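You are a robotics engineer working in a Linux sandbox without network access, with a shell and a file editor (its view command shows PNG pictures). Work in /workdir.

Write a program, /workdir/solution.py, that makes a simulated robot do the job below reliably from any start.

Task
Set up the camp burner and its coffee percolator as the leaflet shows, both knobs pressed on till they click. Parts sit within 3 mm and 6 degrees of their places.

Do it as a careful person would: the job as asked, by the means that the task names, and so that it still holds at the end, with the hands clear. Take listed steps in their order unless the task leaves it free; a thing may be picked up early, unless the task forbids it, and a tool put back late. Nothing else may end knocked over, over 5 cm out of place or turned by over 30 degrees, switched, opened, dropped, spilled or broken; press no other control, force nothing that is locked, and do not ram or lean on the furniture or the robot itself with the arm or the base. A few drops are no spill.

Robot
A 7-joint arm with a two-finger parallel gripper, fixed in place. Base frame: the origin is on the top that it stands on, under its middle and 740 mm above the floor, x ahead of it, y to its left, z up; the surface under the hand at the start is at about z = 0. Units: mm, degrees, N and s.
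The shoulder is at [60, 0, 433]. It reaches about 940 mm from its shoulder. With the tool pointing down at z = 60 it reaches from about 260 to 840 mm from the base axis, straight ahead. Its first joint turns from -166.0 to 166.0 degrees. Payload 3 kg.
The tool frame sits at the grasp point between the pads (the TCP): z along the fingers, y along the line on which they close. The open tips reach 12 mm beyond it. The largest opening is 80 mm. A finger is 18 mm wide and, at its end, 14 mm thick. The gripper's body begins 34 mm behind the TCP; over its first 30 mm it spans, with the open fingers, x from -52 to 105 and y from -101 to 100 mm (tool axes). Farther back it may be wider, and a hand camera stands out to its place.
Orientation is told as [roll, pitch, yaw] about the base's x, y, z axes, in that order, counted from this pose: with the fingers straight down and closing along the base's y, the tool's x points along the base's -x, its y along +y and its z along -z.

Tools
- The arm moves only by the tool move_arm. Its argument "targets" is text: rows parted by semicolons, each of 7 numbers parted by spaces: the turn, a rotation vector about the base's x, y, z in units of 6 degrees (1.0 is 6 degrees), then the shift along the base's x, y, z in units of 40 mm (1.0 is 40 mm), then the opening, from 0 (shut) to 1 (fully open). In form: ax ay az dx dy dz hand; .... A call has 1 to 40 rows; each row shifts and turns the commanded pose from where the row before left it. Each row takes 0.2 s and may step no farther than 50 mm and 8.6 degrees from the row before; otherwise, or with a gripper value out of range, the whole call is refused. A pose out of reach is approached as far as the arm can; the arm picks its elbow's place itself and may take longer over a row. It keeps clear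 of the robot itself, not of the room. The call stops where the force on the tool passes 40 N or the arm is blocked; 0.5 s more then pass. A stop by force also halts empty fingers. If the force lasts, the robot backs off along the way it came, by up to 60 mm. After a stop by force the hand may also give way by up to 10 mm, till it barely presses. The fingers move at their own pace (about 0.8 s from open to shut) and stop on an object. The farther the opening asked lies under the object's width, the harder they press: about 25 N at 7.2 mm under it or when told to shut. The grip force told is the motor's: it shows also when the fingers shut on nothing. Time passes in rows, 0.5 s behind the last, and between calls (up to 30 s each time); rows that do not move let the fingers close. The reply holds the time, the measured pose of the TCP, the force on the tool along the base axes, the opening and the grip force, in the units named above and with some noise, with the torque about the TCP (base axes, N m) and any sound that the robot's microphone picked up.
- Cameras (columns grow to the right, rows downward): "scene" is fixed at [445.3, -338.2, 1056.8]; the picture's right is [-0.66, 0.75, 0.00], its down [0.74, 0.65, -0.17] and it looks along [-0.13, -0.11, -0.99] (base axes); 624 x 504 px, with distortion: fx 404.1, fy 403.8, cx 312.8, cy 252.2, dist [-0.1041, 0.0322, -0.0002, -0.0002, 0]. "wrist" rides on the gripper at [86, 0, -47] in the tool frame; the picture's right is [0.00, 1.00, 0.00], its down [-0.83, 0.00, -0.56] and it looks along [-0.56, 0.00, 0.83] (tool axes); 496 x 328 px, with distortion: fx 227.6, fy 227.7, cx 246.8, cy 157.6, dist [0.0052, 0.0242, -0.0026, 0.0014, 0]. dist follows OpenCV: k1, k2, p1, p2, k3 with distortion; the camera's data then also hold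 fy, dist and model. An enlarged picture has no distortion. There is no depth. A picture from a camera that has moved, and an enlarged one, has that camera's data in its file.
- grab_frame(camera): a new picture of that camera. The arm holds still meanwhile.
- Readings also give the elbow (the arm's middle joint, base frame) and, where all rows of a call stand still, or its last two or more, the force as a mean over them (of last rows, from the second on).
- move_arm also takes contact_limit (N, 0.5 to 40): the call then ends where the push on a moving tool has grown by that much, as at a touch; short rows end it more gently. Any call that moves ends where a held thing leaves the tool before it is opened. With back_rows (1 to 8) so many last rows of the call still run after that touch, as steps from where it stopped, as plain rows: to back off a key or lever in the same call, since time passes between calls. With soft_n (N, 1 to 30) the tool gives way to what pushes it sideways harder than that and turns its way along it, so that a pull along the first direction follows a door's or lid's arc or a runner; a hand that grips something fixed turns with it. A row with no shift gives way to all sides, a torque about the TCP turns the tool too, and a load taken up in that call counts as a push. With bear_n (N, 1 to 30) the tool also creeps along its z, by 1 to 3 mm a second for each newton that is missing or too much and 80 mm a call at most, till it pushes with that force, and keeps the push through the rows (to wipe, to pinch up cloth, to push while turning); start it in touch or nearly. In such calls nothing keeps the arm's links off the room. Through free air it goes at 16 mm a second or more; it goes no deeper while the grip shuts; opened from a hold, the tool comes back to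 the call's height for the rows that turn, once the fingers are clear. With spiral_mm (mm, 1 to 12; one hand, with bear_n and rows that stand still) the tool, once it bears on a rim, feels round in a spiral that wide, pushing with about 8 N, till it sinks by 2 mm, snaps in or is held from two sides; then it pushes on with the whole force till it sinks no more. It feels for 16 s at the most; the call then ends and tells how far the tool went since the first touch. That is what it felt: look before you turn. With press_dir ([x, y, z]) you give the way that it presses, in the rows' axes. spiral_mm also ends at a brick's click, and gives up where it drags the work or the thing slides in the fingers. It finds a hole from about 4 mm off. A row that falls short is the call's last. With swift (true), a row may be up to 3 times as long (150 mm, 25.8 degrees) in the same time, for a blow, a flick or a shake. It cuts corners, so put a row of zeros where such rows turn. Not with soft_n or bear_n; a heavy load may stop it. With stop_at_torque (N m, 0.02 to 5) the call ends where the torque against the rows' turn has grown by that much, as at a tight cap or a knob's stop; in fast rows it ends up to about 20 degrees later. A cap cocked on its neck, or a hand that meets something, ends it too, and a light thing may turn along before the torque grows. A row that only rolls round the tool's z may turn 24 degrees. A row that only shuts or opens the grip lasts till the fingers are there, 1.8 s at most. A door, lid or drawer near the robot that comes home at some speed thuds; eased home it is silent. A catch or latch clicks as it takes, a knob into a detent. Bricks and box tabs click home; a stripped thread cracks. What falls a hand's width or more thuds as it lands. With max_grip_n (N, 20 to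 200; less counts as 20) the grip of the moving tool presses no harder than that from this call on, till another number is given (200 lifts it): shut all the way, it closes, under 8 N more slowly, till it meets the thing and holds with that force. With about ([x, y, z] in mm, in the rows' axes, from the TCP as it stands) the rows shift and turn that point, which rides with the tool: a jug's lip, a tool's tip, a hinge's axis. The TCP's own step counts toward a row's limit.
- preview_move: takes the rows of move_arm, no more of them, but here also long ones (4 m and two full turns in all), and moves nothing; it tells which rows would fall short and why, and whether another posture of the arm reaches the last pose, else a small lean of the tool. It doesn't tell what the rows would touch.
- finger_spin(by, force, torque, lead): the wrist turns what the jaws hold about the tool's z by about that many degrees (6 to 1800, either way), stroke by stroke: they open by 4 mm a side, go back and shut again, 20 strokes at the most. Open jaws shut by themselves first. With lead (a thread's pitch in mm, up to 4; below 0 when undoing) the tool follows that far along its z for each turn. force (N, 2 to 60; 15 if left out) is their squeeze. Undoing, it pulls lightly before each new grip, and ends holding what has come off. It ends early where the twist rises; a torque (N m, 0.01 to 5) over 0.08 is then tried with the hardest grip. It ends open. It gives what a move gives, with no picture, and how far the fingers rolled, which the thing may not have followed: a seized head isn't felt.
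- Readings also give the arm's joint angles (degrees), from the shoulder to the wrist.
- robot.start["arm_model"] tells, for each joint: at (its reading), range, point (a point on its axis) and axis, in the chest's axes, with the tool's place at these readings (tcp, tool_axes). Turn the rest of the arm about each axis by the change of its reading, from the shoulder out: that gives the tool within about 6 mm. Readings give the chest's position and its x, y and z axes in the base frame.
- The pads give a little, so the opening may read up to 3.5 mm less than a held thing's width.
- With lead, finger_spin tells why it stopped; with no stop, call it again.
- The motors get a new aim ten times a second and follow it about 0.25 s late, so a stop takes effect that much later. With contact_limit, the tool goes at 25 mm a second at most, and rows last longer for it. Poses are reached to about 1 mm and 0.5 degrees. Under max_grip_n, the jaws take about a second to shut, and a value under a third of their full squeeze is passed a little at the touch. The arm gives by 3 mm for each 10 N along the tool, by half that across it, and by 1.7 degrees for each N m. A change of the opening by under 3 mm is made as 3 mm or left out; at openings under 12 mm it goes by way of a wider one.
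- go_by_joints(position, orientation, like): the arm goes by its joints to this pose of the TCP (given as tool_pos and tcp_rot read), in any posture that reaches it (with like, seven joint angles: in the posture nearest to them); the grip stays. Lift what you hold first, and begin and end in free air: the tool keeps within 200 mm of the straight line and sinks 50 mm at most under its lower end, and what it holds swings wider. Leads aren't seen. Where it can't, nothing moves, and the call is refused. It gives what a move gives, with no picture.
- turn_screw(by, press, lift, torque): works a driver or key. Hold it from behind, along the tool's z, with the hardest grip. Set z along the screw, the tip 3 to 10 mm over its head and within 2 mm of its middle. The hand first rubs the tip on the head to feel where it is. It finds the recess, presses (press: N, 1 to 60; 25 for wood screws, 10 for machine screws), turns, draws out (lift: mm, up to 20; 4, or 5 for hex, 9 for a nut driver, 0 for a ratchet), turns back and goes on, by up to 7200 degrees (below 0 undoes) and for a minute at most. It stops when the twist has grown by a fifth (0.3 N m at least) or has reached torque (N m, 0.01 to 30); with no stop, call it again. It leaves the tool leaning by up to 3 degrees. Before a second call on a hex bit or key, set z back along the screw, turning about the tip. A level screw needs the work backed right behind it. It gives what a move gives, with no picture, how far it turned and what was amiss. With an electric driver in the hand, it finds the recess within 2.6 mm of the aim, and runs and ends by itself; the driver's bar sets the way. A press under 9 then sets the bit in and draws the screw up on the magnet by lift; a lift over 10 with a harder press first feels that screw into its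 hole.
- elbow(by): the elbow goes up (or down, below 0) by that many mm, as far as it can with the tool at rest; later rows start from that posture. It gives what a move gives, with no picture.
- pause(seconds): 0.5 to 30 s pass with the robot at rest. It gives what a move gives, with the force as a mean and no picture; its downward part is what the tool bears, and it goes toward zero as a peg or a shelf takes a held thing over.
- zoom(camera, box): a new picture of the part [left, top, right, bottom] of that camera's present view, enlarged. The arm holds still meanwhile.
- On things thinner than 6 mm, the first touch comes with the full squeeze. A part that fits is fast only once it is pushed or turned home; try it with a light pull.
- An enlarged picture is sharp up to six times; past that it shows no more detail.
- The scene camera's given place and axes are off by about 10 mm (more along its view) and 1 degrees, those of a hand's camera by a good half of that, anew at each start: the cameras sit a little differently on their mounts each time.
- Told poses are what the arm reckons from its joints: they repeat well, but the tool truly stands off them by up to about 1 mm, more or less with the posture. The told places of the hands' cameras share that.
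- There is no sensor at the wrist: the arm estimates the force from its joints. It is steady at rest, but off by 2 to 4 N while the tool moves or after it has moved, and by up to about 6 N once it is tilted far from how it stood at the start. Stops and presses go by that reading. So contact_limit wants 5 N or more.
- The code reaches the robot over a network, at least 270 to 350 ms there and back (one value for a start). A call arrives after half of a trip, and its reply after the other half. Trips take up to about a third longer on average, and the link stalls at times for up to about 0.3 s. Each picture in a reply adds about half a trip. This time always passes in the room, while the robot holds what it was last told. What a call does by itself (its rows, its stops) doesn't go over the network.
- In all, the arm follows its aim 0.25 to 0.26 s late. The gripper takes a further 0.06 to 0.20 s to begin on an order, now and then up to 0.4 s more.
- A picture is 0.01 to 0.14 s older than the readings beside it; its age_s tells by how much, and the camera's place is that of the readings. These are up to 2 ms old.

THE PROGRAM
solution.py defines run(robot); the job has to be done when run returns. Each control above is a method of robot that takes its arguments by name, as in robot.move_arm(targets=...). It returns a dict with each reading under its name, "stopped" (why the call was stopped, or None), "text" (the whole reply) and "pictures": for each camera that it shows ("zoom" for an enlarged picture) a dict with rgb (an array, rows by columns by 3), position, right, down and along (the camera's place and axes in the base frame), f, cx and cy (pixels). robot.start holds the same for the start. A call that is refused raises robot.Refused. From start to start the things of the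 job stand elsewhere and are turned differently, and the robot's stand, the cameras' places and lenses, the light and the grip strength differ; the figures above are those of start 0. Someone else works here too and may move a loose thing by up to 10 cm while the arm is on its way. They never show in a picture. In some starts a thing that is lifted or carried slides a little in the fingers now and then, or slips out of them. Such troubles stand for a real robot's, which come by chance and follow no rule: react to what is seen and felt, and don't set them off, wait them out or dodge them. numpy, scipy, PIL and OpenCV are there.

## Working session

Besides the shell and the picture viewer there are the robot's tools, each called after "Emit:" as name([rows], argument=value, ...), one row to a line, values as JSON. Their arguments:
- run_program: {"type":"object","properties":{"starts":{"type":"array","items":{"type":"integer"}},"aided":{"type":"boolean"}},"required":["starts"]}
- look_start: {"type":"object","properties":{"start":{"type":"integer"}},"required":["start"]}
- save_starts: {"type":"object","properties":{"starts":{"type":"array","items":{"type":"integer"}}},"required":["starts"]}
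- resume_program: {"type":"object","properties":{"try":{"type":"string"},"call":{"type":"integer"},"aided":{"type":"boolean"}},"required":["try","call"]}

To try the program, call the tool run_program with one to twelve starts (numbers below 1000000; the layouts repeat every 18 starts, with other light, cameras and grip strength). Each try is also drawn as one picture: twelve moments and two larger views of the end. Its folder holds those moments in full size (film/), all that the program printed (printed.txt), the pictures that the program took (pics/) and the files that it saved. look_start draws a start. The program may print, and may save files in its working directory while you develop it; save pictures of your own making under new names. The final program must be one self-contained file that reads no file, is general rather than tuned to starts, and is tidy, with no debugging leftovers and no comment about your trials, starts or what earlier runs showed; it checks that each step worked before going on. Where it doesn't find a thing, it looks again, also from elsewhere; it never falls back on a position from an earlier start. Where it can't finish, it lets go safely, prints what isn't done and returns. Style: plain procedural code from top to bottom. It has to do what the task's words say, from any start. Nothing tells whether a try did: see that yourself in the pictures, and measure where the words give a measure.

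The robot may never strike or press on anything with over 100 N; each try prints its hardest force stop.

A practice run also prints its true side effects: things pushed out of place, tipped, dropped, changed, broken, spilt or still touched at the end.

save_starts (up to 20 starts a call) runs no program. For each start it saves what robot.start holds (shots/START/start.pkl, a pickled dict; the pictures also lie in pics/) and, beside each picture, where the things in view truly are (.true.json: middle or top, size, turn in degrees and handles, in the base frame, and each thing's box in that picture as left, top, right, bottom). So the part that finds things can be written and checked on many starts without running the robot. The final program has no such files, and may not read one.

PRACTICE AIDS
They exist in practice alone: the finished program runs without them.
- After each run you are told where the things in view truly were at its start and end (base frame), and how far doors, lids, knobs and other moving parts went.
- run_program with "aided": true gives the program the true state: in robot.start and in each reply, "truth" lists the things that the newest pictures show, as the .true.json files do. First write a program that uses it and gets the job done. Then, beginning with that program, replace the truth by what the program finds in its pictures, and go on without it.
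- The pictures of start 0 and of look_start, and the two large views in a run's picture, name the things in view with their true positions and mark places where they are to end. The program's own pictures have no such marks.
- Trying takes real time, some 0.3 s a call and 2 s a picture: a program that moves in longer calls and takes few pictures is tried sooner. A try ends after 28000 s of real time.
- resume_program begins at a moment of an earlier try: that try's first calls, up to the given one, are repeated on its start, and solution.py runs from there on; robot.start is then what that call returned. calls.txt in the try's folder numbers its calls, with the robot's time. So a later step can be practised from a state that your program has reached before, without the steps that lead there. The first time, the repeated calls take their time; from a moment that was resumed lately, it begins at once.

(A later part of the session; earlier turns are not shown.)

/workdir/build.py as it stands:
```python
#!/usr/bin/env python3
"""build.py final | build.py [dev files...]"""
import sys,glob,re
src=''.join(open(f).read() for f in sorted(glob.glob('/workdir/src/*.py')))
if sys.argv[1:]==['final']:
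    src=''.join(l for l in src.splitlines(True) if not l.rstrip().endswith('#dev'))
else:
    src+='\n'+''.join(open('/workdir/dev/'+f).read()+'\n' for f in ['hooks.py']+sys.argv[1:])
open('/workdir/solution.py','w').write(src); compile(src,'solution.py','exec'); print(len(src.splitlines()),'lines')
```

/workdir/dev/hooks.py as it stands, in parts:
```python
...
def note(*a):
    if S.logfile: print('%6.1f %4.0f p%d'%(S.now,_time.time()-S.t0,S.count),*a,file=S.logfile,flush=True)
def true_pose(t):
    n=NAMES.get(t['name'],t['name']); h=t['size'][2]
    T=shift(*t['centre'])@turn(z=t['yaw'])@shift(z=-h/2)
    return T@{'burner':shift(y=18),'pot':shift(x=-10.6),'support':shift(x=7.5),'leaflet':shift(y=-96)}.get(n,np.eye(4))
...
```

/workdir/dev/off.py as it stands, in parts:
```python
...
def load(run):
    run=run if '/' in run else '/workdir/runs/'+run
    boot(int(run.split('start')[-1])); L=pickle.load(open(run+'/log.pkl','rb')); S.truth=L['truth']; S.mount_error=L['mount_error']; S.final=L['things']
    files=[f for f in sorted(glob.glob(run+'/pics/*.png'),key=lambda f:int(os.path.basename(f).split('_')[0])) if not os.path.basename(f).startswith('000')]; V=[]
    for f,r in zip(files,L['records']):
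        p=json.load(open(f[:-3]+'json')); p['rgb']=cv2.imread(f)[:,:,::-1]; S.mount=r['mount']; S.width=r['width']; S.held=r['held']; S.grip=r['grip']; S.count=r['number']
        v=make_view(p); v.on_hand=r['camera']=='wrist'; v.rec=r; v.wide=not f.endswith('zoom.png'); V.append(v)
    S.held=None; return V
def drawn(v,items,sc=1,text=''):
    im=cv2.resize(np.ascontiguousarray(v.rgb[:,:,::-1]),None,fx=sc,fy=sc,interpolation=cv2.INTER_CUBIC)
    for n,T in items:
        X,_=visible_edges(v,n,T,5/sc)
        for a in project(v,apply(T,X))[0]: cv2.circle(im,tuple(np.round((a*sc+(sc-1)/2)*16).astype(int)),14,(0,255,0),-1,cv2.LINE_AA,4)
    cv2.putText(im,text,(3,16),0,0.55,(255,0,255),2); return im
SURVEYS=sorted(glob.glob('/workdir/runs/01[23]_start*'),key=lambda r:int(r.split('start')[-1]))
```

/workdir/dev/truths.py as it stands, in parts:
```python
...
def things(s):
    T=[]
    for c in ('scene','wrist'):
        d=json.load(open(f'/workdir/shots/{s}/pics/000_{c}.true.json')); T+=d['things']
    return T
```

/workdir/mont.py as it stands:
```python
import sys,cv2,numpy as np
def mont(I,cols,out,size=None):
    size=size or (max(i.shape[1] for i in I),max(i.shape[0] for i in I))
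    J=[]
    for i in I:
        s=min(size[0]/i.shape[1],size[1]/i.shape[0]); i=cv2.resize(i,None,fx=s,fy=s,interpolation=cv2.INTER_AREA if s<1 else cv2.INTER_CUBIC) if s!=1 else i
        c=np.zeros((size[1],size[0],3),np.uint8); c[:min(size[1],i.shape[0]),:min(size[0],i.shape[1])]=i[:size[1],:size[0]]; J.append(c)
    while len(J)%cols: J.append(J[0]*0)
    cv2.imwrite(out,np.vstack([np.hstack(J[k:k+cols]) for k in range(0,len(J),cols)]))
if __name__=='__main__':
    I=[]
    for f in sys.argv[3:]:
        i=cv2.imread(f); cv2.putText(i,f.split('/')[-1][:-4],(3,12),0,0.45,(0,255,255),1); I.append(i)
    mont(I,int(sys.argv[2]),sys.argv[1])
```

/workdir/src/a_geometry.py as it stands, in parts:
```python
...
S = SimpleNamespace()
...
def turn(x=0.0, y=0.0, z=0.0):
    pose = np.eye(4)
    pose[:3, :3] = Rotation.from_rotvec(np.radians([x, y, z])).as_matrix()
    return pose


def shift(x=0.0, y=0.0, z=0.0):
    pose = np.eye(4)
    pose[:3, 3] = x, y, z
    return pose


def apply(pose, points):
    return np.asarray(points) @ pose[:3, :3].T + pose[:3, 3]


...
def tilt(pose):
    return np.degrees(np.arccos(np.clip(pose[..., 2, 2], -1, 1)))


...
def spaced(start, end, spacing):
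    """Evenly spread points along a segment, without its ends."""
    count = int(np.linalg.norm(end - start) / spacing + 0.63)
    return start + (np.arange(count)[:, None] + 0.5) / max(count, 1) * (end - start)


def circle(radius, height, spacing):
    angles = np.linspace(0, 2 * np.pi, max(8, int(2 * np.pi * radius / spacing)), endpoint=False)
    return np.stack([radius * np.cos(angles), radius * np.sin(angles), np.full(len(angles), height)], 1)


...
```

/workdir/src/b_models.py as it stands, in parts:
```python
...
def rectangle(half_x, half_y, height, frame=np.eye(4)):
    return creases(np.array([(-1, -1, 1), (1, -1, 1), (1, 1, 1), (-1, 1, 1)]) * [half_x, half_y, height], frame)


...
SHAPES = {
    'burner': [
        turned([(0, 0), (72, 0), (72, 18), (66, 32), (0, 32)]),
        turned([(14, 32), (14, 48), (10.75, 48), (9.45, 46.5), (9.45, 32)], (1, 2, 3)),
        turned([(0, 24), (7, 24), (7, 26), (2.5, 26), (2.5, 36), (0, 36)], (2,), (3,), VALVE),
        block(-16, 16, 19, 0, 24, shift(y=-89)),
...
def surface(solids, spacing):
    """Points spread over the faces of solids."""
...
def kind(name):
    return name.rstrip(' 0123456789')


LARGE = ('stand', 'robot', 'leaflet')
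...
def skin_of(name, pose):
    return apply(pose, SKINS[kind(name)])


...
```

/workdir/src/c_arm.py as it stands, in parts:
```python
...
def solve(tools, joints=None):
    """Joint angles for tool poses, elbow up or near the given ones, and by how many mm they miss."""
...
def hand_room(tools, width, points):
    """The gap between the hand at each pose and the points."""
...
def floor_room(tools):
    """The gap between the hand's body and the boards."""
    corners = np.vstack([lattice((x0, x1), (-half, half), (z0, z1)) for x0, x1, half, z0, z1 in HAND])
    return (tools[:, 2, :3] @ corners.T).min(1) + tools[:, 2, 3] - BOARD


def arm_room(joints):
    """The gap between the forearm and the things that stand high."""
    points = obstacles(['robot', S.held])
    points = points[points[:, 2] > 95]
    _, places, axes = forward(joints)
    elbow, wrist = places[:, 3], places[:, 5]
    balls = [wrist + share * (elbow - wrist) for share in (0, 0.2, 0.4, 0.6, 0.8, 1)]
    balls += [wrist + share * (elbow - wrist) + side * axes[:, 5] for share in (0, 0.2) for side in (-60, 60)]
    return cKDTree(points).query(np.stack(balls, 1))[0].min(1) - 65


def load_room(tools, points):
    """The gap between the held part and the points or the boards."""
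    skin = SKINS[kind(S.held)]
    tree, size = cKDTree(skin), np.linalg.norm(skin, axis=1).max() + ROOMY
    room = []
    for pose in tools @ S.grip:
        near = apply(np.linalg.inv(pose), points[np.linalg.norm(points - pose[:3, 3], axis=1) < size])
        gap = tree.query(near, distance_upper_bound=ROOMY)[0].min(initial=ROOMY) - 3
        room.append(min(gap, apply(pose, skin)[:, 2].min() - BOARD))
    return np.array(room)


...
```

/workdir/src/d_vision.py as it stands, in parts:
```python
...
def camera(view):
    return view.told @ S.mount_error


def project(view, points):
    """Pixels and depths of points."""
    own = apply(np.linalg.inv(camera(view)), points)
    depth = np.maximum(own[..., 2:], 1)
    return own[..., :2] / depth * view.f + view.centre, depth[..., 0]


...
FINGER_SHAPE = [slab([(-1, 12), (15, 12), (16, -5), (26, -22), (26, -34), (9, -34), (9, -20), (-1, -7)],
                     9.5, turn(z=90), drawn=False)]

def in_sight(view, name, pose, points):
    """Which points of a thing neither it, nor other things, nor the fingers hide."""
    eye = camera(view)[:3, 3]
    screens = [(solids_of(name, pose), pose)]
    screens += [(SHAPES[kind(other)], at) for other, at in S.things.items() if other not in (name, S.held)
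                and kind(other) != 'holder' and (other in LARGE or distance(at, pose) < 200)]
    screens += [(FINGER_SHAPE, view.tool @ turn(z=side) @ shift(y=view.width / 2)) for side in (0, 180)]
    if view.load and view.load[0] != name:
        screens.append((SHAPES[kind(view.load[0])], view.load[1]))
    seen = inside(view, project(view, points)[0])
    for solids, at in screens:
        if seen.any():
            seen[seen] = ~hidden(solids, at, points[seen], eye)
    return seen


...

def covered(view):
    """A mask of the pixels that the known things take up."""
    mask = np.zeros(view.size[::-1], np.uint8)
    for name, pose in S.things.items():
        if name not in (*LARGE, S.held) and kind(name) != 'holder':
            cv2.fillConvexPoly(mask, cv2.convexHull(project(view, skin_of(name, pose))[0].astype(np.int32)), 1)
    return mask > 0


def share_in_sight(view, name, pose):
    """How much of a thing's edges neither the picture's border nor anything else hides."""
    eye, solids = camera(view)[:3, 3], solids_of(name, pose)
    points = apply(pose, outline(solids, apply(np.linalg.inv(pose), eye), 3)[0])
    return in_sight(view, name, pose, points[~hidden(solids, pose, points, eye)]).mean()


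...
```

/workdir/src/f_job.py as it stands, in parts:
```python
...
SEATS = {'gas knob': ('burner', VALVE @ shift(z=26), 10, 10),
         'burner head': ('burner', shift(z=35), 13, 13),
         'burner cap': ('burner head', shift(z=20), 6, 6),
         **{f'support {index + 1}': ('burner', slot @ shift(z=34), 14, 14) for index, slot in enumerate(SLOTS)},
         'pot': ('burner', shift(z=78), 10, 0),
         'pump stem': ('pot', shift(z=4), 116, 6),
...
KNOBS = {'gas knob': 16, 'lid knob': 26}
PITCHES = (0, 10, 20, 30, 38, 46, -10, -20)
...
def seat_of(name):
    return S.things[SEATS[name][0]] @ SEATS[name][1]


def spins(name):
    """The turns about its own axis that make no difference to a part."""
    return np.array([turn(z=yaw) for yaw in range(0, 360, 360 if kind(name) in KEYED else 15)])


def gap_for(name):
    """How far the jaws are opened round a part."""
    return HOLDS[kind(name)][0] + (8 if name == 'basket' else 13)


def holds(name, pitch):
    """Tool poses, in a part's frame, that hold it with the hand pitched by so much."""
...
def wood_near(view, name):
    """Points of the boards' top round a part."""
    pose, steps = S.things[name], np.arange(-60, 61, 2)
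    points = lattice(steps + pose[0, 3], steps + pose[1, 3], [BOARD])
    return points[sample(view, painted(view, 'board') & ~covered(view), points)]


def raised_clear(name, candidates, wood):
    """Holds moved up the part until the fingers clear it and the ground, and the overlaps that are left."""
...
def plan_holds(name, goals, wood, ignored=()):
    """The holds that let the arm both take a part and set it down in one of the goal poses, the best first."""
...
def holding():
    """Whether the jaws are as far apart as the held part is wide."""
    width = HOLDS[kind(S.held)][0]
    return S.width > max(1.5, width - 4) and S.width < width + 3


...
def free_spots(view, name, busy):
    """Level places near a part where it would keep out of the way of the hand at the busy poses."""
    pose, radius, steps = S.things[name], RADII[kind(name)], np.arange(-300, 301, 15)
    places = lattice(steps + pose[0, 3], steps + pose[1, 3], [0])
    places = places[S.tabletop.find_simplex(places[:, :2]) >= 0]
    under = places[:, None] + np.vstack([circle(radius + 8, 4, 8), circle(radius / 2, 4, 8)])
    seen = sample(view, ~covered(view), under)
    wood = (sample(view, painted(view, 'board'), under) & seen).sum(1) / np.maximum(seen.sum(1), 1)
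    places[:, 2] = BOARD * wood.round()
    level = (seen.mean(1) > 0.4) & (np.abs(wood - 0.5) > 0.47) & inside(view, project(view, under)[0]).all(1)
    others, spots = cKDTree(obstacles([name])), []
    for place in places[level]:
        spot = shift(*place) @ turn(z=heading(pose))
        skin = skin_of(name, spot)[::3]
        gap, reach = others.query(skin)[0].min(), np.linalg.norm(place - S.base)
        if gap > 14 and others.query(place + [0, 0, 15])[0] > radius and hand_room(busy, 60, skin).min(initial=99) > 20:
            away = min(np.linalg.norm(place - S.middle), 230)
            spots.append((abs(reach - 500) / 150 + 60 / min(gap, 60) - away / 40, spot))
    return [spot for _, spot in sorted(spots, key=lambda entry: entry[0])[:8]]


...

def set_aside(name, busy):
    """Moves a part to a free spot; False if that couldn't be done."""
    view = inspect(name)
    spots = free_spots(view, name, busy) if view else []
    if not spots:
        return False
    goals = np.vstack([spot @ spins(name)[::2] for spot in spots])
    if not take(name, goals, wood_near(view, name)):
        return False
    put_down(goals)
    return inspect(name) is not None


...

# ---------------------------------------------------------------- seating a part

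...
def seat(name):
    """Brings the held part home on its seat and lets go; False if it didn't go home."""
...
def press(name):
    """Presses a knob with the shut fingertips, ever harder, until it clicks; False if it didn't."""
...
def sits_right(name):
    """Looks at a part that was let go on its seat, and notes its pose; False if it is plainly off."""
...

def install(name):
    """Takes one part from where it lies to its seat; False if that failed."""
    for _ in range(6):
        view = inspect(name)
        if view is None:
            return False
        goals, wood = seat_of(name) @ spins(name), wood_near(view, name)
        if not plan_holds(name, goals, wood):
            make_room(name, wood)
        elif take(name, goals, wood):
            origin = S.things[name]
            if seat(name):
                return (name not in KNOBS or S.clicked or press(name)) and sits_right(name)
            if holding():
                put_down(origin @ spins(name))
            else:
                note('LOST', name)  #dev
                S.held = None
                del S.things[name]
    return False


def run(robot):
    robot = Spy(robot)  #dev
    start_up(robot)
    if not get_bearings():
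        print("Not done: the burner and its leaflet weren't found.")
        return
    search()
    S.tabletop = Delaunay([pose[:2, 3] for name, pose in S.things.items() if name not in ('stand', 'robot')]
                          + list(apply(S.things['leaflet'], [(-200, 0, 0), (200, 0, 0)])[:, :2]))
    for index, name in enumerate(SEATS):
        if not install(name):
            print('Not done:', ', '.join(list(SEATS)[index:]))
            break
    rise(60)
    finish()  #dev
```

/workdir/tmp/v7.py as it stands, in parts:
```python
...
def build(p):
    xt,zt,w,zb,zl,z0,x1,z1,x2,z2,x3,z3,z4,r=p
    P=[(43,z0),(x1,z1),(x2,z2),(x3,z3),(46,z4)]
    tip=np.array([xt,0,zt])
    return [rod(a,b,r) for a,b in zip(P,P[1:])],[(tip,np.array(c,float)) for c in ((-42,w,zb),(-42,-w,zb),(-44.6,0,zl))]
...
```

```bash
cd /workdir; cat > tmp/u6.py <<'E'
exec(open('/workdir/dev/off.py').read())
A=[pickle.load(open(f'/workdir/tmp/fit{i}.pkl','rb')) for i in (0,1)]
for tag,name in (('20','gas knob'),('25','lid knob'),('24','spreader plate'),('35','spreader plate')):
    run=[r for r in SURVEYS if r.endswith(tag)][0]
    V=[v for v in load(run) if v.wide and v.on_hand]; S.things={n:true_pose(t) for n,t in S.truth.items() if kind(n) in SHAPES}|dict(stand=shift(*S.base),robot=shift(*S.base)); S.built=['burner']
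    for k in A[0]:
        for l in A[0][k]+A[1][k]:
            if l[8]==run and l[5]: S.things[l[7]]=l[6]
    for n in SEATS:
        if n==name: break
        S.things[n]=seat_of(n); S.built.append(n)
    v=min(V,key=lambda v:np.linalg.norm(project(v,S.things[name][:3,3])[0]-v.centre)); pose=S.things[name]; w=wood_near(v,name)
    print(tag,name,pose[:3,3].round(),'tilt %.0f'%tilt(pose),pose[:3,2].round(2),'rho %.0f'%np.linalg.norm(pose[:3,3]-S.base))
    for pitch in PITCHES:
        C,ov=raised_clear(name,holds(name,pitch),w); T=pose@C; J,miss=solve(T); _,m2=solve(shift(*pose[:3,2]*35)@T,J); ok=(miss<.5)&(m2<.5)
        s='  p%d ov %.1f..%.1f reach %d (%.1f %.1f)'%(pitch,ov.min(),ov.max(),ok.sum(),miss.min(),m2.min())
        if ok.any():
            i=np.flatnonzero(ok); rooms={n:hand_room(T[i],gap_for(name),skin_of(n,p)) for n,p in S.things.items() if n!=name}; far=np.min(list(rooms.values()),0); fl=floor_room(T[i]); ar=arm_room(J[i])
            b=np.argmax(np.minimum(np.minimum(far,fl),ar)+np.minimum(ov[i]-4,0)*3); s+=' best: ov %.1f far %.1f(%s) floor %.1f arm %.0f own %.1f'%(ov[i][b],far[b],min(rooms,key=lambda n:rooms[n][b]),fl[b],ar[b],hand_room(T[i][b:b+1],gap_for(name),skin_of(name,pose))[0])
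        print(s)
E
python3 tmp/u6.py
```

```text
20 gas knob [ 146. -147.    8.] tilt 0 [0. 0. 1.] rho 171
  p0 ov 12.5..12.5 reach 0 (81.1 46.1)
  p10 ov 11.2..11.2 reach 0 (5.6 47.7)
  p20 ov 10.5..10.5 reach 0 (0.0 21.5)
  p30 ov 10.5..10.5 reach 10 (0.0 0.0) best: ov 10.5 far 2.0(stand) floor 29.4 arm 86 own 6.7
  p38 ov 11.2..11.2 reach 13 (0.0 0.0) best: ov 11.2 far 1.0(stand) floor 19.9 arm 88 own 6.9
  p46 ov 12.6..12.6 reach 14 (0.0 0.0) best: ov 12.6 far 4.3(burner head) floor 10.2 arm 92 own 6.9
  p-10 ov 11.2..11.2 reach 0 (5.6 47.7)
  p-20 ov 10.5..10.5 reach 0 (0.0 17.4)
25 lid knob [ 832. -327.    6.] tilt 9 [-0.01  0.16  0.99] rho 838
  p0 ov 6.5..12.5 reach 0 (277.9 171.4)
  p10 ov 5.2..12.2 reach 0 (93.1 106.7)
  p20 ov 4.5..11.5 reach 0 (9.9 0.0)
  p30 ov 4.5..11.5 reach 4 (0.0 0.0) best: ov 5.5 far 30.0(burner) floor 21.8 arm -6 own 6.7
  p38 ov 6.2..12.2 reach 5 (0.0 0.0) best: ov 6.2 far 30.0(burner) floor 12.3 arm -12 own 6.7
  p46 ov 7.6..13.6 reach 3 (0.0 0.0) best: ov 12.6 far 30.0(burner) floor 9.9 arm -25 own 6.5
  p-10 ov 5.2..12.2 reach 0 (93.7 107.1)
  p-20 ov 4.5..11.5 reach 0 (9.1 0.0)
24 spreader plate [ 824. -335.    8.] tilt 0 [0. 0. 1.] rho 834
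  p0 ov 8.3..8.3 reach 0 (310.5 243.2)
  p10 ov 7.0..7.0 reach 0 (127.2 119.5)
  p20 ov 6.3..6.3 reach 0 (16.5 0.0)
  p30 ov 6.3..6.3 reach 3 (0.0 0.0) best: ov 6.3 far 30.0(burner) floor 31.6 arm 2 own 1.4
  p38 ov 7.0..7.0 reach 4 (0.0 0.0) best: ov 7.0 far 30.0(burner) floor 22.1 arm -1 own 1.4
  p46 ov 8.4..8.4 reach 4 (0.0 0.0) best: ov 8.4 far 30.0(burner) floor 12.4 arm -5 own 1.2
  p-10 ov 7.0..7.0 reach 0 (128.3 134.7)
  p-20 ov 6.3..6.3 reach 0 (17.5 0.0)
35 spreader plate [ 329. -788.    8.] tilt 0 [0. 0. 1.] rho 833
  p0 ov 8.3..8.3 reach 0 (306.4 153.8)
  p10 ov 7.0..7.0 reach 0 (115.2 110.3)
  p20 ov 6.3..6.3 reach 0 (8.2 0.0)
  p30 ov 6.3..6.3 reach 3 (0.0 0.0) best: ov 6.3 far 30.0(burner) floor 31.6 arm -10 own 1.2
  p38 ov 7.0..7.0 reach 4 (0.0 0.0) best: ov 7.0 far 28.1(lid) floor 22.1 arm -1 own 1.2
  p46 ov 8.4..8.4 reach 4 (0.0 0.0) best: ov 8.4 far 23.0(lid) floor 12.4 arm -2 own 1.2
  p-10 ov 7.0..7.0 reach 0 (114.3 155.4)
  p-20 ov 6.3..6.3 reach 0 (8.2 0.0)
```

```bash
cd /workdir; cat > tmp/h5.py <<'E'
exec(open('/workdir/dev/off.py').read())
i=0
for tag in ('20','t1','31','22','24','33'):
    run=[r for r in SURVEYS if r.endswith(tag)][0]
    V=[v for v in load(run) if v.wide and v.on_hand]
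    v=min(V,key=lambda v:np.linalg.norm(camera(v)[:2,3]-S.base[:2])); im=cv2.resize(np.ascontiguousarray(v.rgb[:,:,::-1]),None,fx=1.3,fy=1.3)
    for z,c in ((100,(0,255,0)),(75,(0,0,255))):
        P=np.vstack([spaced(a,b,4) for a,b in rectangle(175,203,z)['segments']])+S.base+[-85,72,0]
        for a in project(v,P)[0]: cv2.circle(im,tuple(np.round(a*1.3).astype(int)),1,c,-1)
    cv2.imwrite(f'/workdir/tmp/h_{i}.png',im); i+=1; print(tag,S.base,S.pivots[1])
E
rm tmp/h_*.png; python3 tmp/h5.py; python3 mont.py tmp/m.png 3 tmp/h_*.png
```

```text
20 [59.8  0.1  0. ] [ 59.8   0.1 433.1]
t1 [60.  0.  0.] [ 60.    0.  432.9]
31 [59.9 -0.1  0. ] [ 59.9  -0.1 433.1]
22 [59.9 -0.1  0. ] [ 59.9  -0.1 432.8]
24 [59.9  0.   0. ] [ 59.9   0.  432.9]
33 [60.1 -0.2  0. ] [ 60.1  -0.2 433.1]
```

View /workdir/tmp/m.png

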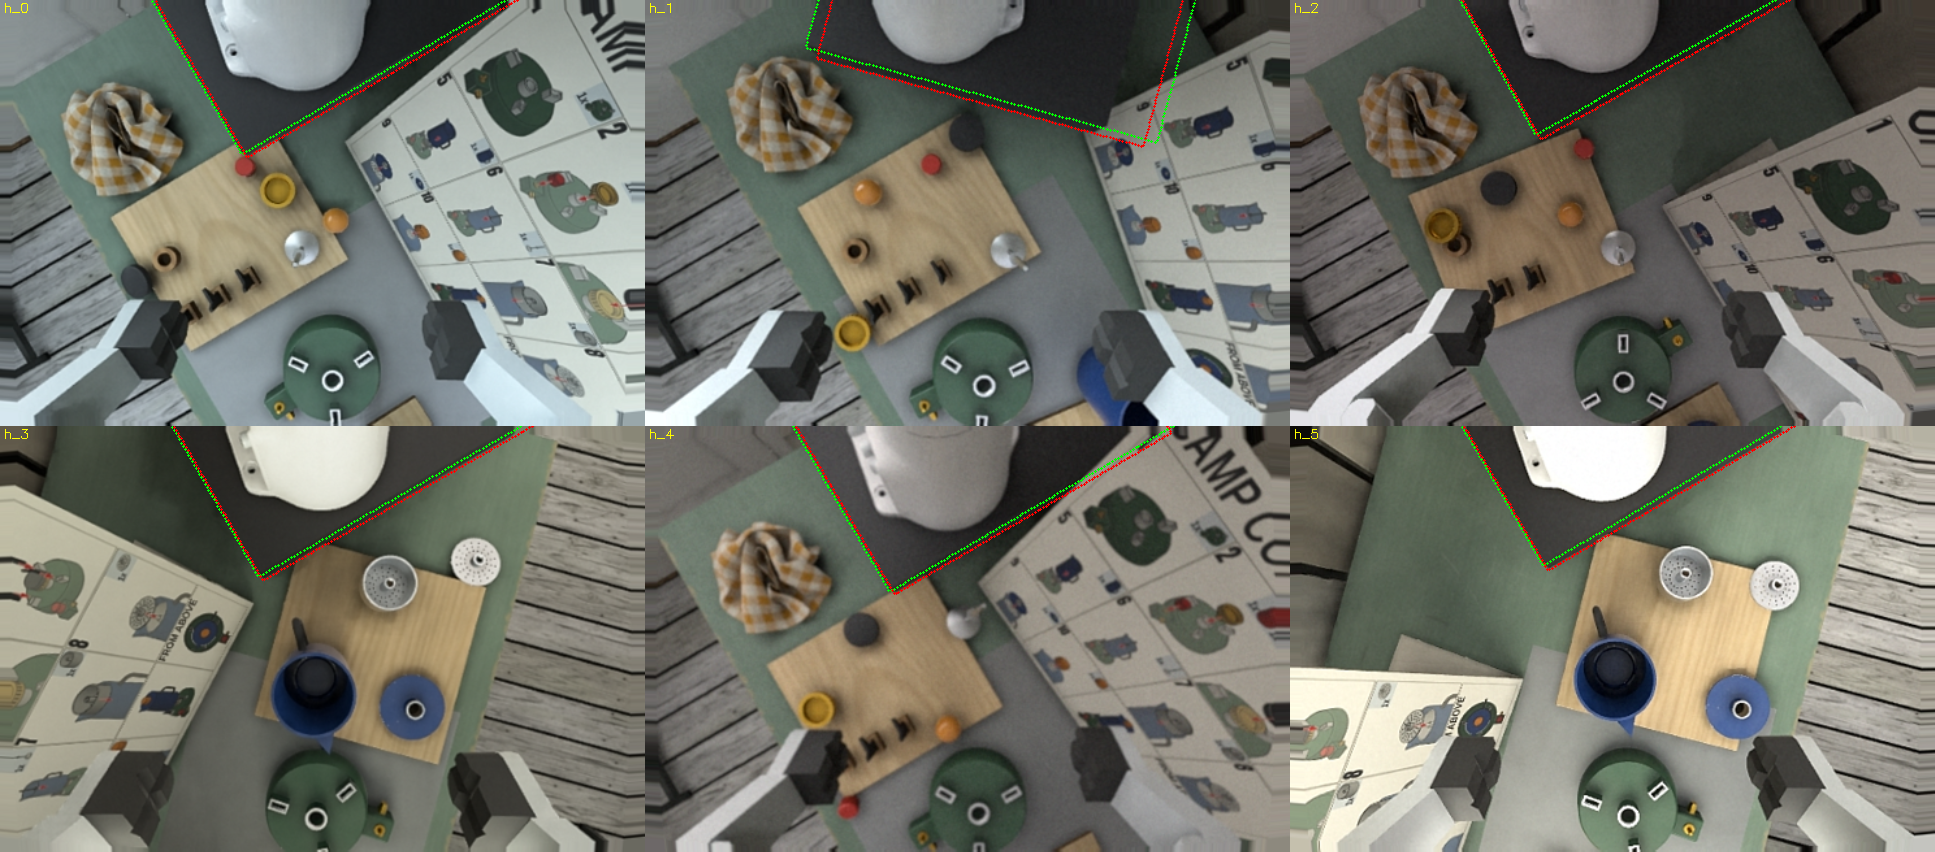

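```bash
cd /workdir; python3 - <<'E'
p='src/c_arm.py'; s=open(p).read()
old=s[s.index("    elbow, wrist = places[:, 3], places[:, 5]"):s.index("def load_room")]
s=s.replace(old,'''    elbow, wrist, across = places[:, 3], places[:, 5], axes[:, 5]
    back = axes[:, 4] * np.sign((axes[:, 4] * (elbow - wrist)).sum(1, keepdims=True))
    balls = [wrist + length * back for length in range(0, 381, 38)] + [elbow]
    balls += [wrist + length * back + side * across for length in (0, 45, 90, 135) for side in (-72, -36, 36, 72)]
    return cKDTree(points).query(np.stack(balls, 1))[0].min(1) - 60


''')
open(p,'w').write(s)

p='src/f_job.py'; s=open(p).read()
old=s[s.index("def set_aside("):s.index("# ---------------------------------------------------------------- seating")]
s=s.replace(old,'''def set_aside(name, busy, waiting):
    """Moves a part to a free spot for the sake of the waiting ones; False if that couldn't be done."""
    goals = fetch(name, busy, waiting)
    if S.held:
        put_down(goals)
    return goals is not None and inspect(name) is not None


def make_room(name, goals, wood, busy, waiting):
    """Moves what keeps the hand from taking a part to its goals, or else the part itself; False if nothing helps."""
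    loose = [other for other in SEATS
             if other in S.things and other not in (name, *waiting, *S.built) and kind(other) != 'support']
    for ignored in [[other] for other in loose] + [loose] if loose and len(waiting) < 3 else []:
        for option in plan_holds(name, goals, wood, ignored)[:1]:
            hand = np.array([S.things[name], option.goal]) @ option.hold
            blocker = min(ignored, key=lambda other: hand_room(hand, 60, skin_of(other, S.things[other])).min())
            note('blocker', blocker)  #dev
            if set_aside(blocker, [*busy, *hand], [*waiting, name]) or not {name, *loose} <= set(S.things):
                return True
    return not waiting and kind(name) != 'support' and set_aside(name, [], [name])


def fetch(name, busy=(), waiting=()):
    """Picks a part up for its seat or, if others wait for that, for a free spot; returns the goal poses or None."""
    for _ in range(6):
        view = inspect(name)
        if view is None:
            break
        places = free_spots(view, name, np.reshape(busy, (-1, 4, 4))) if waiting else [seat_of(name)]
        if not places:
            break
        goals, wood = np.vstack([place @ spins(name) for place in places]), wood_near(view, name)
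        if plan_holds(name, goals, wood):
            if take(name, goals, wood):
                return goals
        elif not make_room(name, goals, wood, busy, waiting):
            break
    return None


''')
old=s[s.index("def install("):s.index("def run(")]
s=s.replace(old,'''def install(name):
    """Takes one part from where it lies to its seat; False if that failed."""
    for _ in range(4):
        if fetch(name) is None:
            break
        origin = S.things[name]
        if seat(name):
            return (name not in KNOBS or S.clicked or press(name)) and sits_right(name)
        if holding():
            put_down(origin @ spins(name))
        else:
            note('LOST', name)  #dev
            S.held = None
            del S.things[name]
    return False


''')
s=s.replace("key=lambda entry: entry[0])[:8]]","key=lambda entry: entry[0])[:6]]")
open(p,'w').write(s)
E
cat > tmp/u5.py <<'E'
exec(open('/workdir/dev/off.py').read())
import time
A=[pickle.load(open(f'/workdir/tmp/fit{i}.pkl','rb')) for i in (0,1)]
for run in SURVEYS[int(sys.argv[1])::2]:
    V=[v for v in load(run) if v.wide and v.on_hand]; S.things={n:true_pose(t) for n,t in S.truth.items() if kind(n) in SHAPES}|dict(stand=shift(*S.base),robot=shift(*S.base)); S.built=['burner']; o=[]; t0=time.time()
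    S.middle=S.things['burner'][:3,3]
    for k in A[0]:
        for l in A[0][k]+A[1][k]:
            if l[8]==run and l[5]: S.things[l[7]]=l[6]
    for n in [k for k in S.things if kind(k)=='support']: S.things['holder'+n[-2:]]=S.things[n]
    S.tabletop = Delaunay([pose[:2, 3] for name, pose in S.things.items() if name not in ('stand', 'robot')] + list(apply(S.things['leaflet'], [(-200, 0, 0), (200, 0, 0)])[:, :2]))
    def inspect(n): return min(V,key=lambda v:np.linalg.norm(project(v,S.things[n][:3,3])[0]-v.centre))
    extra=[]
    def take(n,goals,wood): S.P=plan_holds(n,goals,wood)[0]; S.held=n; return True
    def put_down(goals):
        n=S.held; S.held=None; extra.append('%s: %s cost %.1f/%d %s->%s'%(name,n,S.P.cost,S.P.key[0],S.things[n][:3,3].round(),S.P.goal[:3,3].round()))
        cv2.imwrite('/workdir/tmp/sp_%s_%s.png'%(run[-2:],n[:3]),drawn(inspect(n),[(n,S.P.goal)],1.3,'')); S.things[n]=S.P.goal
    for name in SEATS:
        g=fetch(name); S.held=None
        o.append('%4.1f/%-3d'%(S.P.cost,S.P.key[0]) if g is not None else '  NONE  '); S.things[name]=seat_of(name); S.built.append(name)
    print(run[-2:],' '.join(o),'%.0fs'%(time.time()-t0),*['\n      '+e for e in extra],flush=True)
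E
rm tmp/sp_*; (python3 tmp/u5.py 0 & python3 tmp/u5.py 1; wait) 2>&1 | cut -c1-200; python3 mont.py tmp/m.png 3 tmp/sp_*.png
```

```text
18  2.6/0    3.8/20   2.6/10   2.7/0    2.4/0    3.0/10   2.3/0    1.8/0    9.1/30   5.2/10   3.3/0    2.1/10  17s
t1  4.8/30   2.0/10   7.7/38   2.3/0    4.3/10   2.4/0    1.9/0    2.0/10   2.8/0    6.3/20   3.5/10   3.5/20  22s 
      support 3: pump stem cost 2.2/10 [320. 163.   8.]->[290. 238.   0.]
21  4.8/20   2.1/0    3.4/20   2.4/0    2.5/0    2.4/0    2.1/0    1.8/0    7.4/20   4.8/0    3.3/0    2.9/10  20s 
      support 3: pump stem cost 1.8/0 [  93. -638.    8.]->[   3. -668.    0.]
20  6.4/38   2.0/0    2.0/10   2.4/0    3.0/10   2.5/0    1.9/0    1.8/0    2.4/0    6.0/20   3.3/0    5.6/20  26s 
      gas knob: pump stem cost 3.0/20 [ 287. -136.    8.]->[542. -76.   0.] 
      gas knob: burner head cost 4.7/30 [ 200. -123.    8.]->[ 410. -348.    0.]
23  3.2/10   2.9/20   7.5/38   2.5/0    2.6/0    2.8/10   2.7/10   1.9/0    6.0/20   4.7/0    3.4/0    3.6/10  26s 
      support 1: pot cost 2.9/10 [ 147. -338.    8.]->[ 207. -248.    8.]
22  2.4/10   2.2/10   2.2/10   3.5/0    2.6/0    3.4/10   2.9/20   1.8/0   10.2/30   5.6/10   3.3/0    2.9/10  16s
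25  2.0/0    2.2/10   2.2/0    2.9/0    2.8/0    3.3/10   2.7/10   1.8/0    7.4/20   4.7/0    3.3/0    5.6/30  16s
24  2.0/0    2.0/0    3.6/20   2.4/0    3.3/10   2.4/0    1.9/0    7.6/46   2.4/0    7.2/30   3.6/10   4.7/-10 20s
31  9.7/38   2.0/0    3.0/20   2.5/0    2.5/0    2.4/0    1.9/0    2.6/20   2.4/0    6.1/20   3.5/10   3.5/20  19s
28  4.4/20   2.5/10   2.4/0    2.5/0    2.5/0    2.4/0    2.2/0    1.9/0    6.5/20   4.7/0    3.3/0    3.0/0   20s 
      support 3: pump stem cost 1.8/0 [ 136. -645.    8.]->[ 256. -735.    8.]
34  2.7/10   2.2/0    2.3/10   7.1/20   2.5/0    6.1/30   1.9/0    1.9/0    9.0/30   4.9/10   3.3/0    4.4/20  18s
33  2.8/10   2.3/10   2.4/0    2.8/0    2.5/0    3.3/10   3.0/20   1.8/0    9.5/30   5.0/10   3.3/0    3.3/20  16s
35  2.5/10   2.4/0    1.8/0    3.4/0    4.5/10   8.8/-20  1.9/0    2.0/0    3.1/10   8.7/30   3.5/10   4.0/20  20s
```

View /workdir/tmp/m.png

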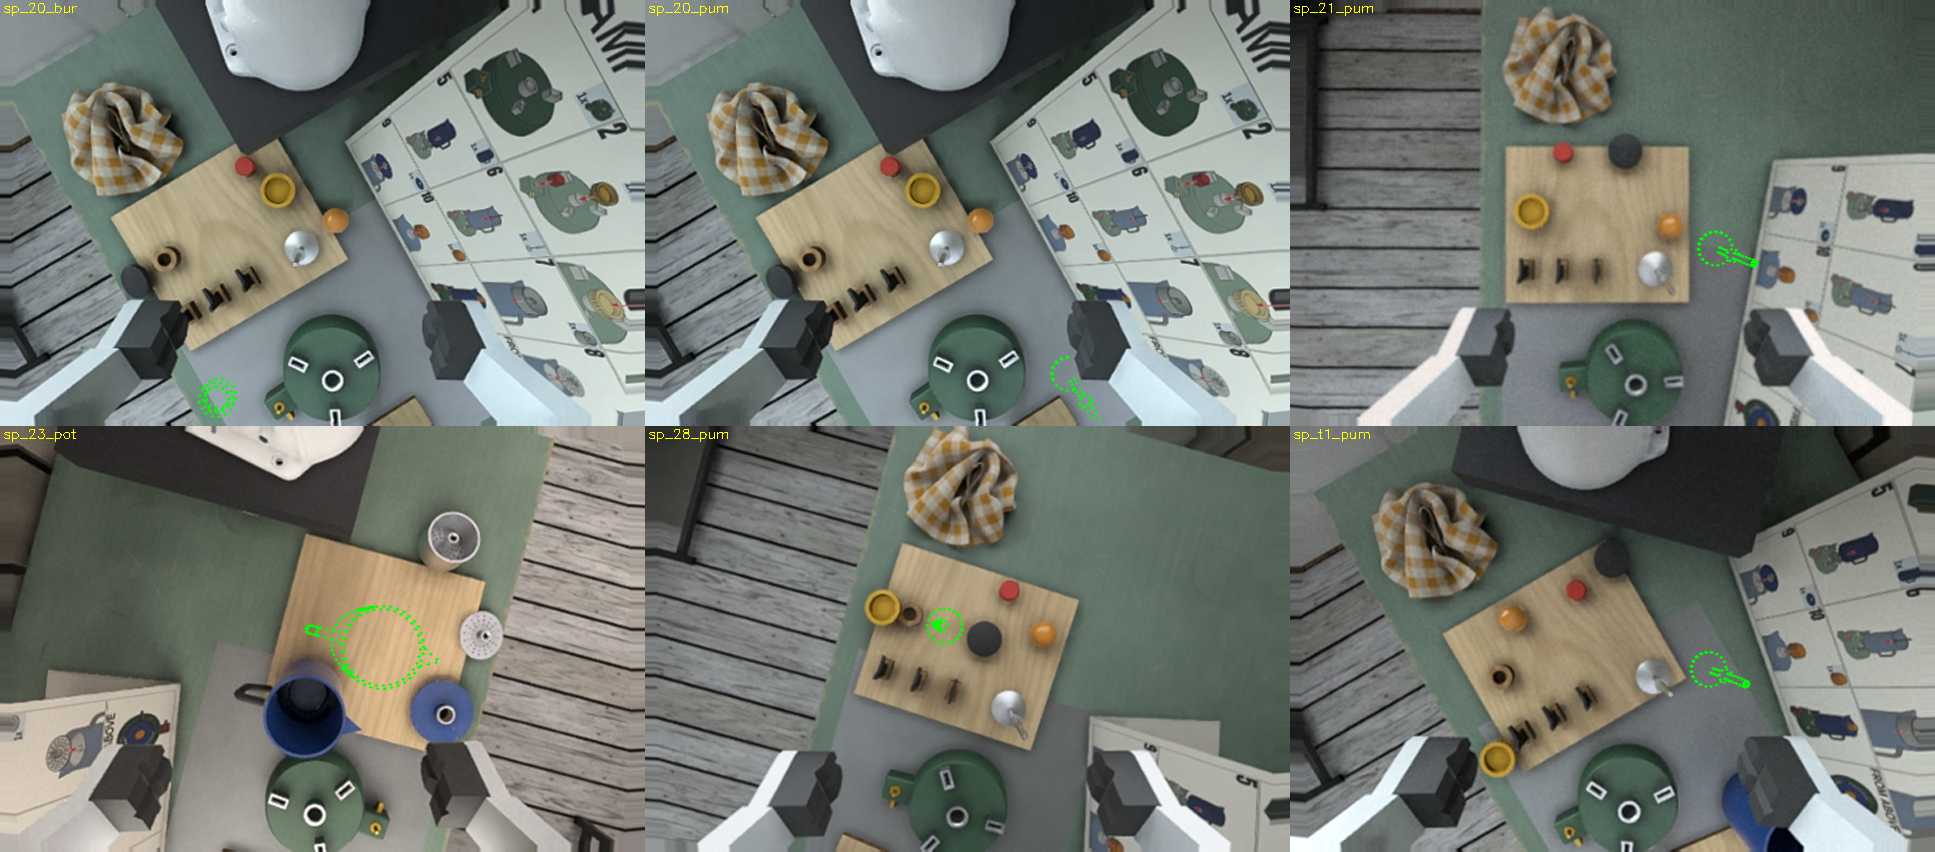

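```bash
cd /workdir; python3 - <<'E'
p='src/d_vision.py'; s=open(p).read()
old=s[s.index("def covered("):s.index("def share_in_sight")]
s=s.replace(old,'''def covered(view):
    """A mask of the pixels that the fingers and the known things take up."""
    mask = np.zeros(view.size[::-1], np.uint8)
    skins = [skin_of(name, pose) for name, pose in S.things.items() if name not in (*LARGE, S.held) and kind(name) != 'holder']
    for skin in skins + [apply(pose, surface(FINGER_SHAPE, 20)) for pose in fingers(view)]:
        cv2.fillConvexPoly(mask, cv2.convexHull(project(view, skin)[0].astype(np.int32)), 1)
    return mask > 0


''')
s=s.replace('''def in_sight(view''','''def fingers(view):
    return [view.tool @ turn(z=side) @ shift(y=view.width / 2) for side in (0, 180)]


def in_sight(view''')
s=s.replace("[(FINGER_SHAPE, view.tool @ turn(z=side) @ shift(y=view.width / 2)) for side in (0, 180)]","[(FINGER_SHAPE, at) for at in fingers(view)]")
open(p,'w').write(s)
E
./build.py
```

```text
1486 lines
```

Emit:
run_program(starts=[36,37], aided=true)

```text
start 36: the program ran to its end; ended at 227 s after 87 calls; force stops 0; side effects: none; picture: runs/015_start36/film.png
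truly, at the start (base frame, mm): camp burner middle [177.0, -487.0, 24.0], turned 84.0 degrees; burner head middle [93.0, -807.0, 21.0], turned 120.0 degrees; burner cap middle [216.0, -722.0, 16.0], turned 163.0 degrees; pot support middle [268.0, -651.0, 35.0], turned 90.0 degrees; pot support middle [218.0, -651.0, 35.0], turned 90.0 degrees; pot support middle [168.0, -651.0, 35.0], turned 90.0 degrees; coffee pot middle [100.0, -293.0, 68.0], turned 120.0 degrees; pump stem middle [35.0, -670.0, 68.0], turned 177.0 degrees; coffee basket middle [165.0, -156.0, 27.0], turned 90.0 degrees; spreader plate middle [298.0, -130.0, 14.0], turned 91.0 degrees; pot lid middle [245.0, -308.0, 19.0], turned 90.0 degrees; gas knob middle [115.0, -623.0, 16.0], turned -137.0 degrees; lid knob middle [23.0, -785.0, 18.0], turned -96.0 degrees; percolator leaflet middle [-132.0, -503.0, 133.0], turned 88.0 degrees
truly, at the end (base frame, mm): camp burner middle [177.0, -487.0, 24.0], turned 84.0 degrees; burner head middle [159.0, -484.0, 48.0], turned 9.0 degrees; burner cap middle [216.0, -722.0, 16.0], turned 163.0 degrees; pot support middle [268.0, -651.0, 35.0], turned 90.0 degrees; pot support middle [218.0, -651.0, 35.0], turned 90.0 degrees; pot support middle [168.0, -651.0, 35.0], turned 90.0 degrees; coffee pot middle [100.0, -293.0, 68.0], turned 120.0 degrees; pump stem middle [35.0, -670.0, 68.0], turned 177.0 degrees; coffee basket middle [165.0, -156.0, 27.0], turned 90.0 degrees; spreader plate middle [298.0, -130.0, 14.0], turned 91.0 degrees; pot lid middle [245.0, -308.0, 19.0], turned 90.0 degrees; gas knob middle [249.0, -494.0, 34.0], turned 21.0 degrees; lid knob middle [23.0, -785.0, 18.0], turned -96.0 degrees; burner board middle [168.0, -709.0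, 12.0], turned 90.0 degrees; yellow cloth middle [224.0, -937.0, 19.0], its own corners [[229.0, -946.0, 1.0], [218.0, -851.0, 6.0], [203.0, -856.0, 23.0], [298.0, -1011.0, 1.0]], 29% lying open
Not done: burner cap, support 1, support 2, support 3, pot, pump stem, basket, spreader plate, lid, lid knob

start 37: the program ran to its end; ended at 342 s after 172 calls; force stops 0; side effects: none; picture: runs/015_start37/film.png
truly, at the start (base frame, mm): camp burner middle [506.0, 157.0, 24.0], turned 41.0 degrees; burner head middle [484.0, -18.0, 13.0], turned -148.0 degrees; burner cap middle [177.0, 63.0, 16.0], turned 60.0 degrees; pot support middle [437.0, 3.0, 35.0], turned 45.0 degrees; pot support middle [401.0, 39.0, 35.0], turned 45.0 degrees; pot support middle [366.0, 74.0, 35.0], turned 45.0 degrees; coffee pot middle [461.0, 356.0, 66.0], turned 46.0 degrees; pump stem middle [320.0, 163.0, 68.0], turned 155.0 degrees; coffee basket middle [715.0, 416.0, 27.0], turned 38.0 degrees; spreader plate middle [798.0, 362.0, 14.0], turned 114.0 degrees; pot lid middle [664.0, 234.0, 19.0], turned 111.0 degrees; gas knob middle [231.0, 27.0, 16.0], turned -174.0 degrees; lid knob middle [291.0, -49.0, 21.0], turned 22.0 degrees; percolator leaflet middle [236.0, 416.0, 133.0], turned 35.0 degrees
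truly, at the end (base frame, mm): camp burner middle [506.0, 157.0, 24.0], turned 42.0 degrees; burner head middle [495.0, 171.0, 48.0], turned 74.0 degrees; burner cap middle [177.0, 63.0, 16.0], turned 60.0 degrees; pot support middle [437.0, 3.0, 35.0], turned 45.0 degrees; pot support middle [401.0, 39.0, 35.0], turned 45.0 degrees; pot support middle [366.0, 74.0, 35.0], turned 45.0 degrees; coffee pot middle [461.0, 356.0, 66.0], turned 46.0 degrees; pump stem middle [320.0, 163.0, 68.0], turned 155.0 degrees; coffee basket middle [715.0, 416.0, 27.0], turned 38.0 degrees; spreader plate middle [798.0, 362.0, 14.0], turned 114.0 degrees; pot lid middle [664.0, 234.0, 19.0], turned 111.0 degrees; gas knob middle [554.0, 104.0, 34.0], turned 153.0 degrees; lid knob middle [291.0, -49.0, 21.0], turned 22.0 degrees; burner board middle [325.0, 33.0, 12.0], turned 45.0 degrees; yellow cloth middle [203.0, -185.0, 19.0], its own corners [[200.0, -194.0, 1.0], [259.0, -119.0, 6.0], [245.0, -112.0, 23.0], [203.0, -290.0, 1.0]], 29% lying open; percolator leaflet middle [236.0, 416.0, 133.0], turned 35.0 degrees
Not done: burner cap, support 1, support 2, support 3, pot, pump stem, basket, spreader plate, lid, lid knob
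```

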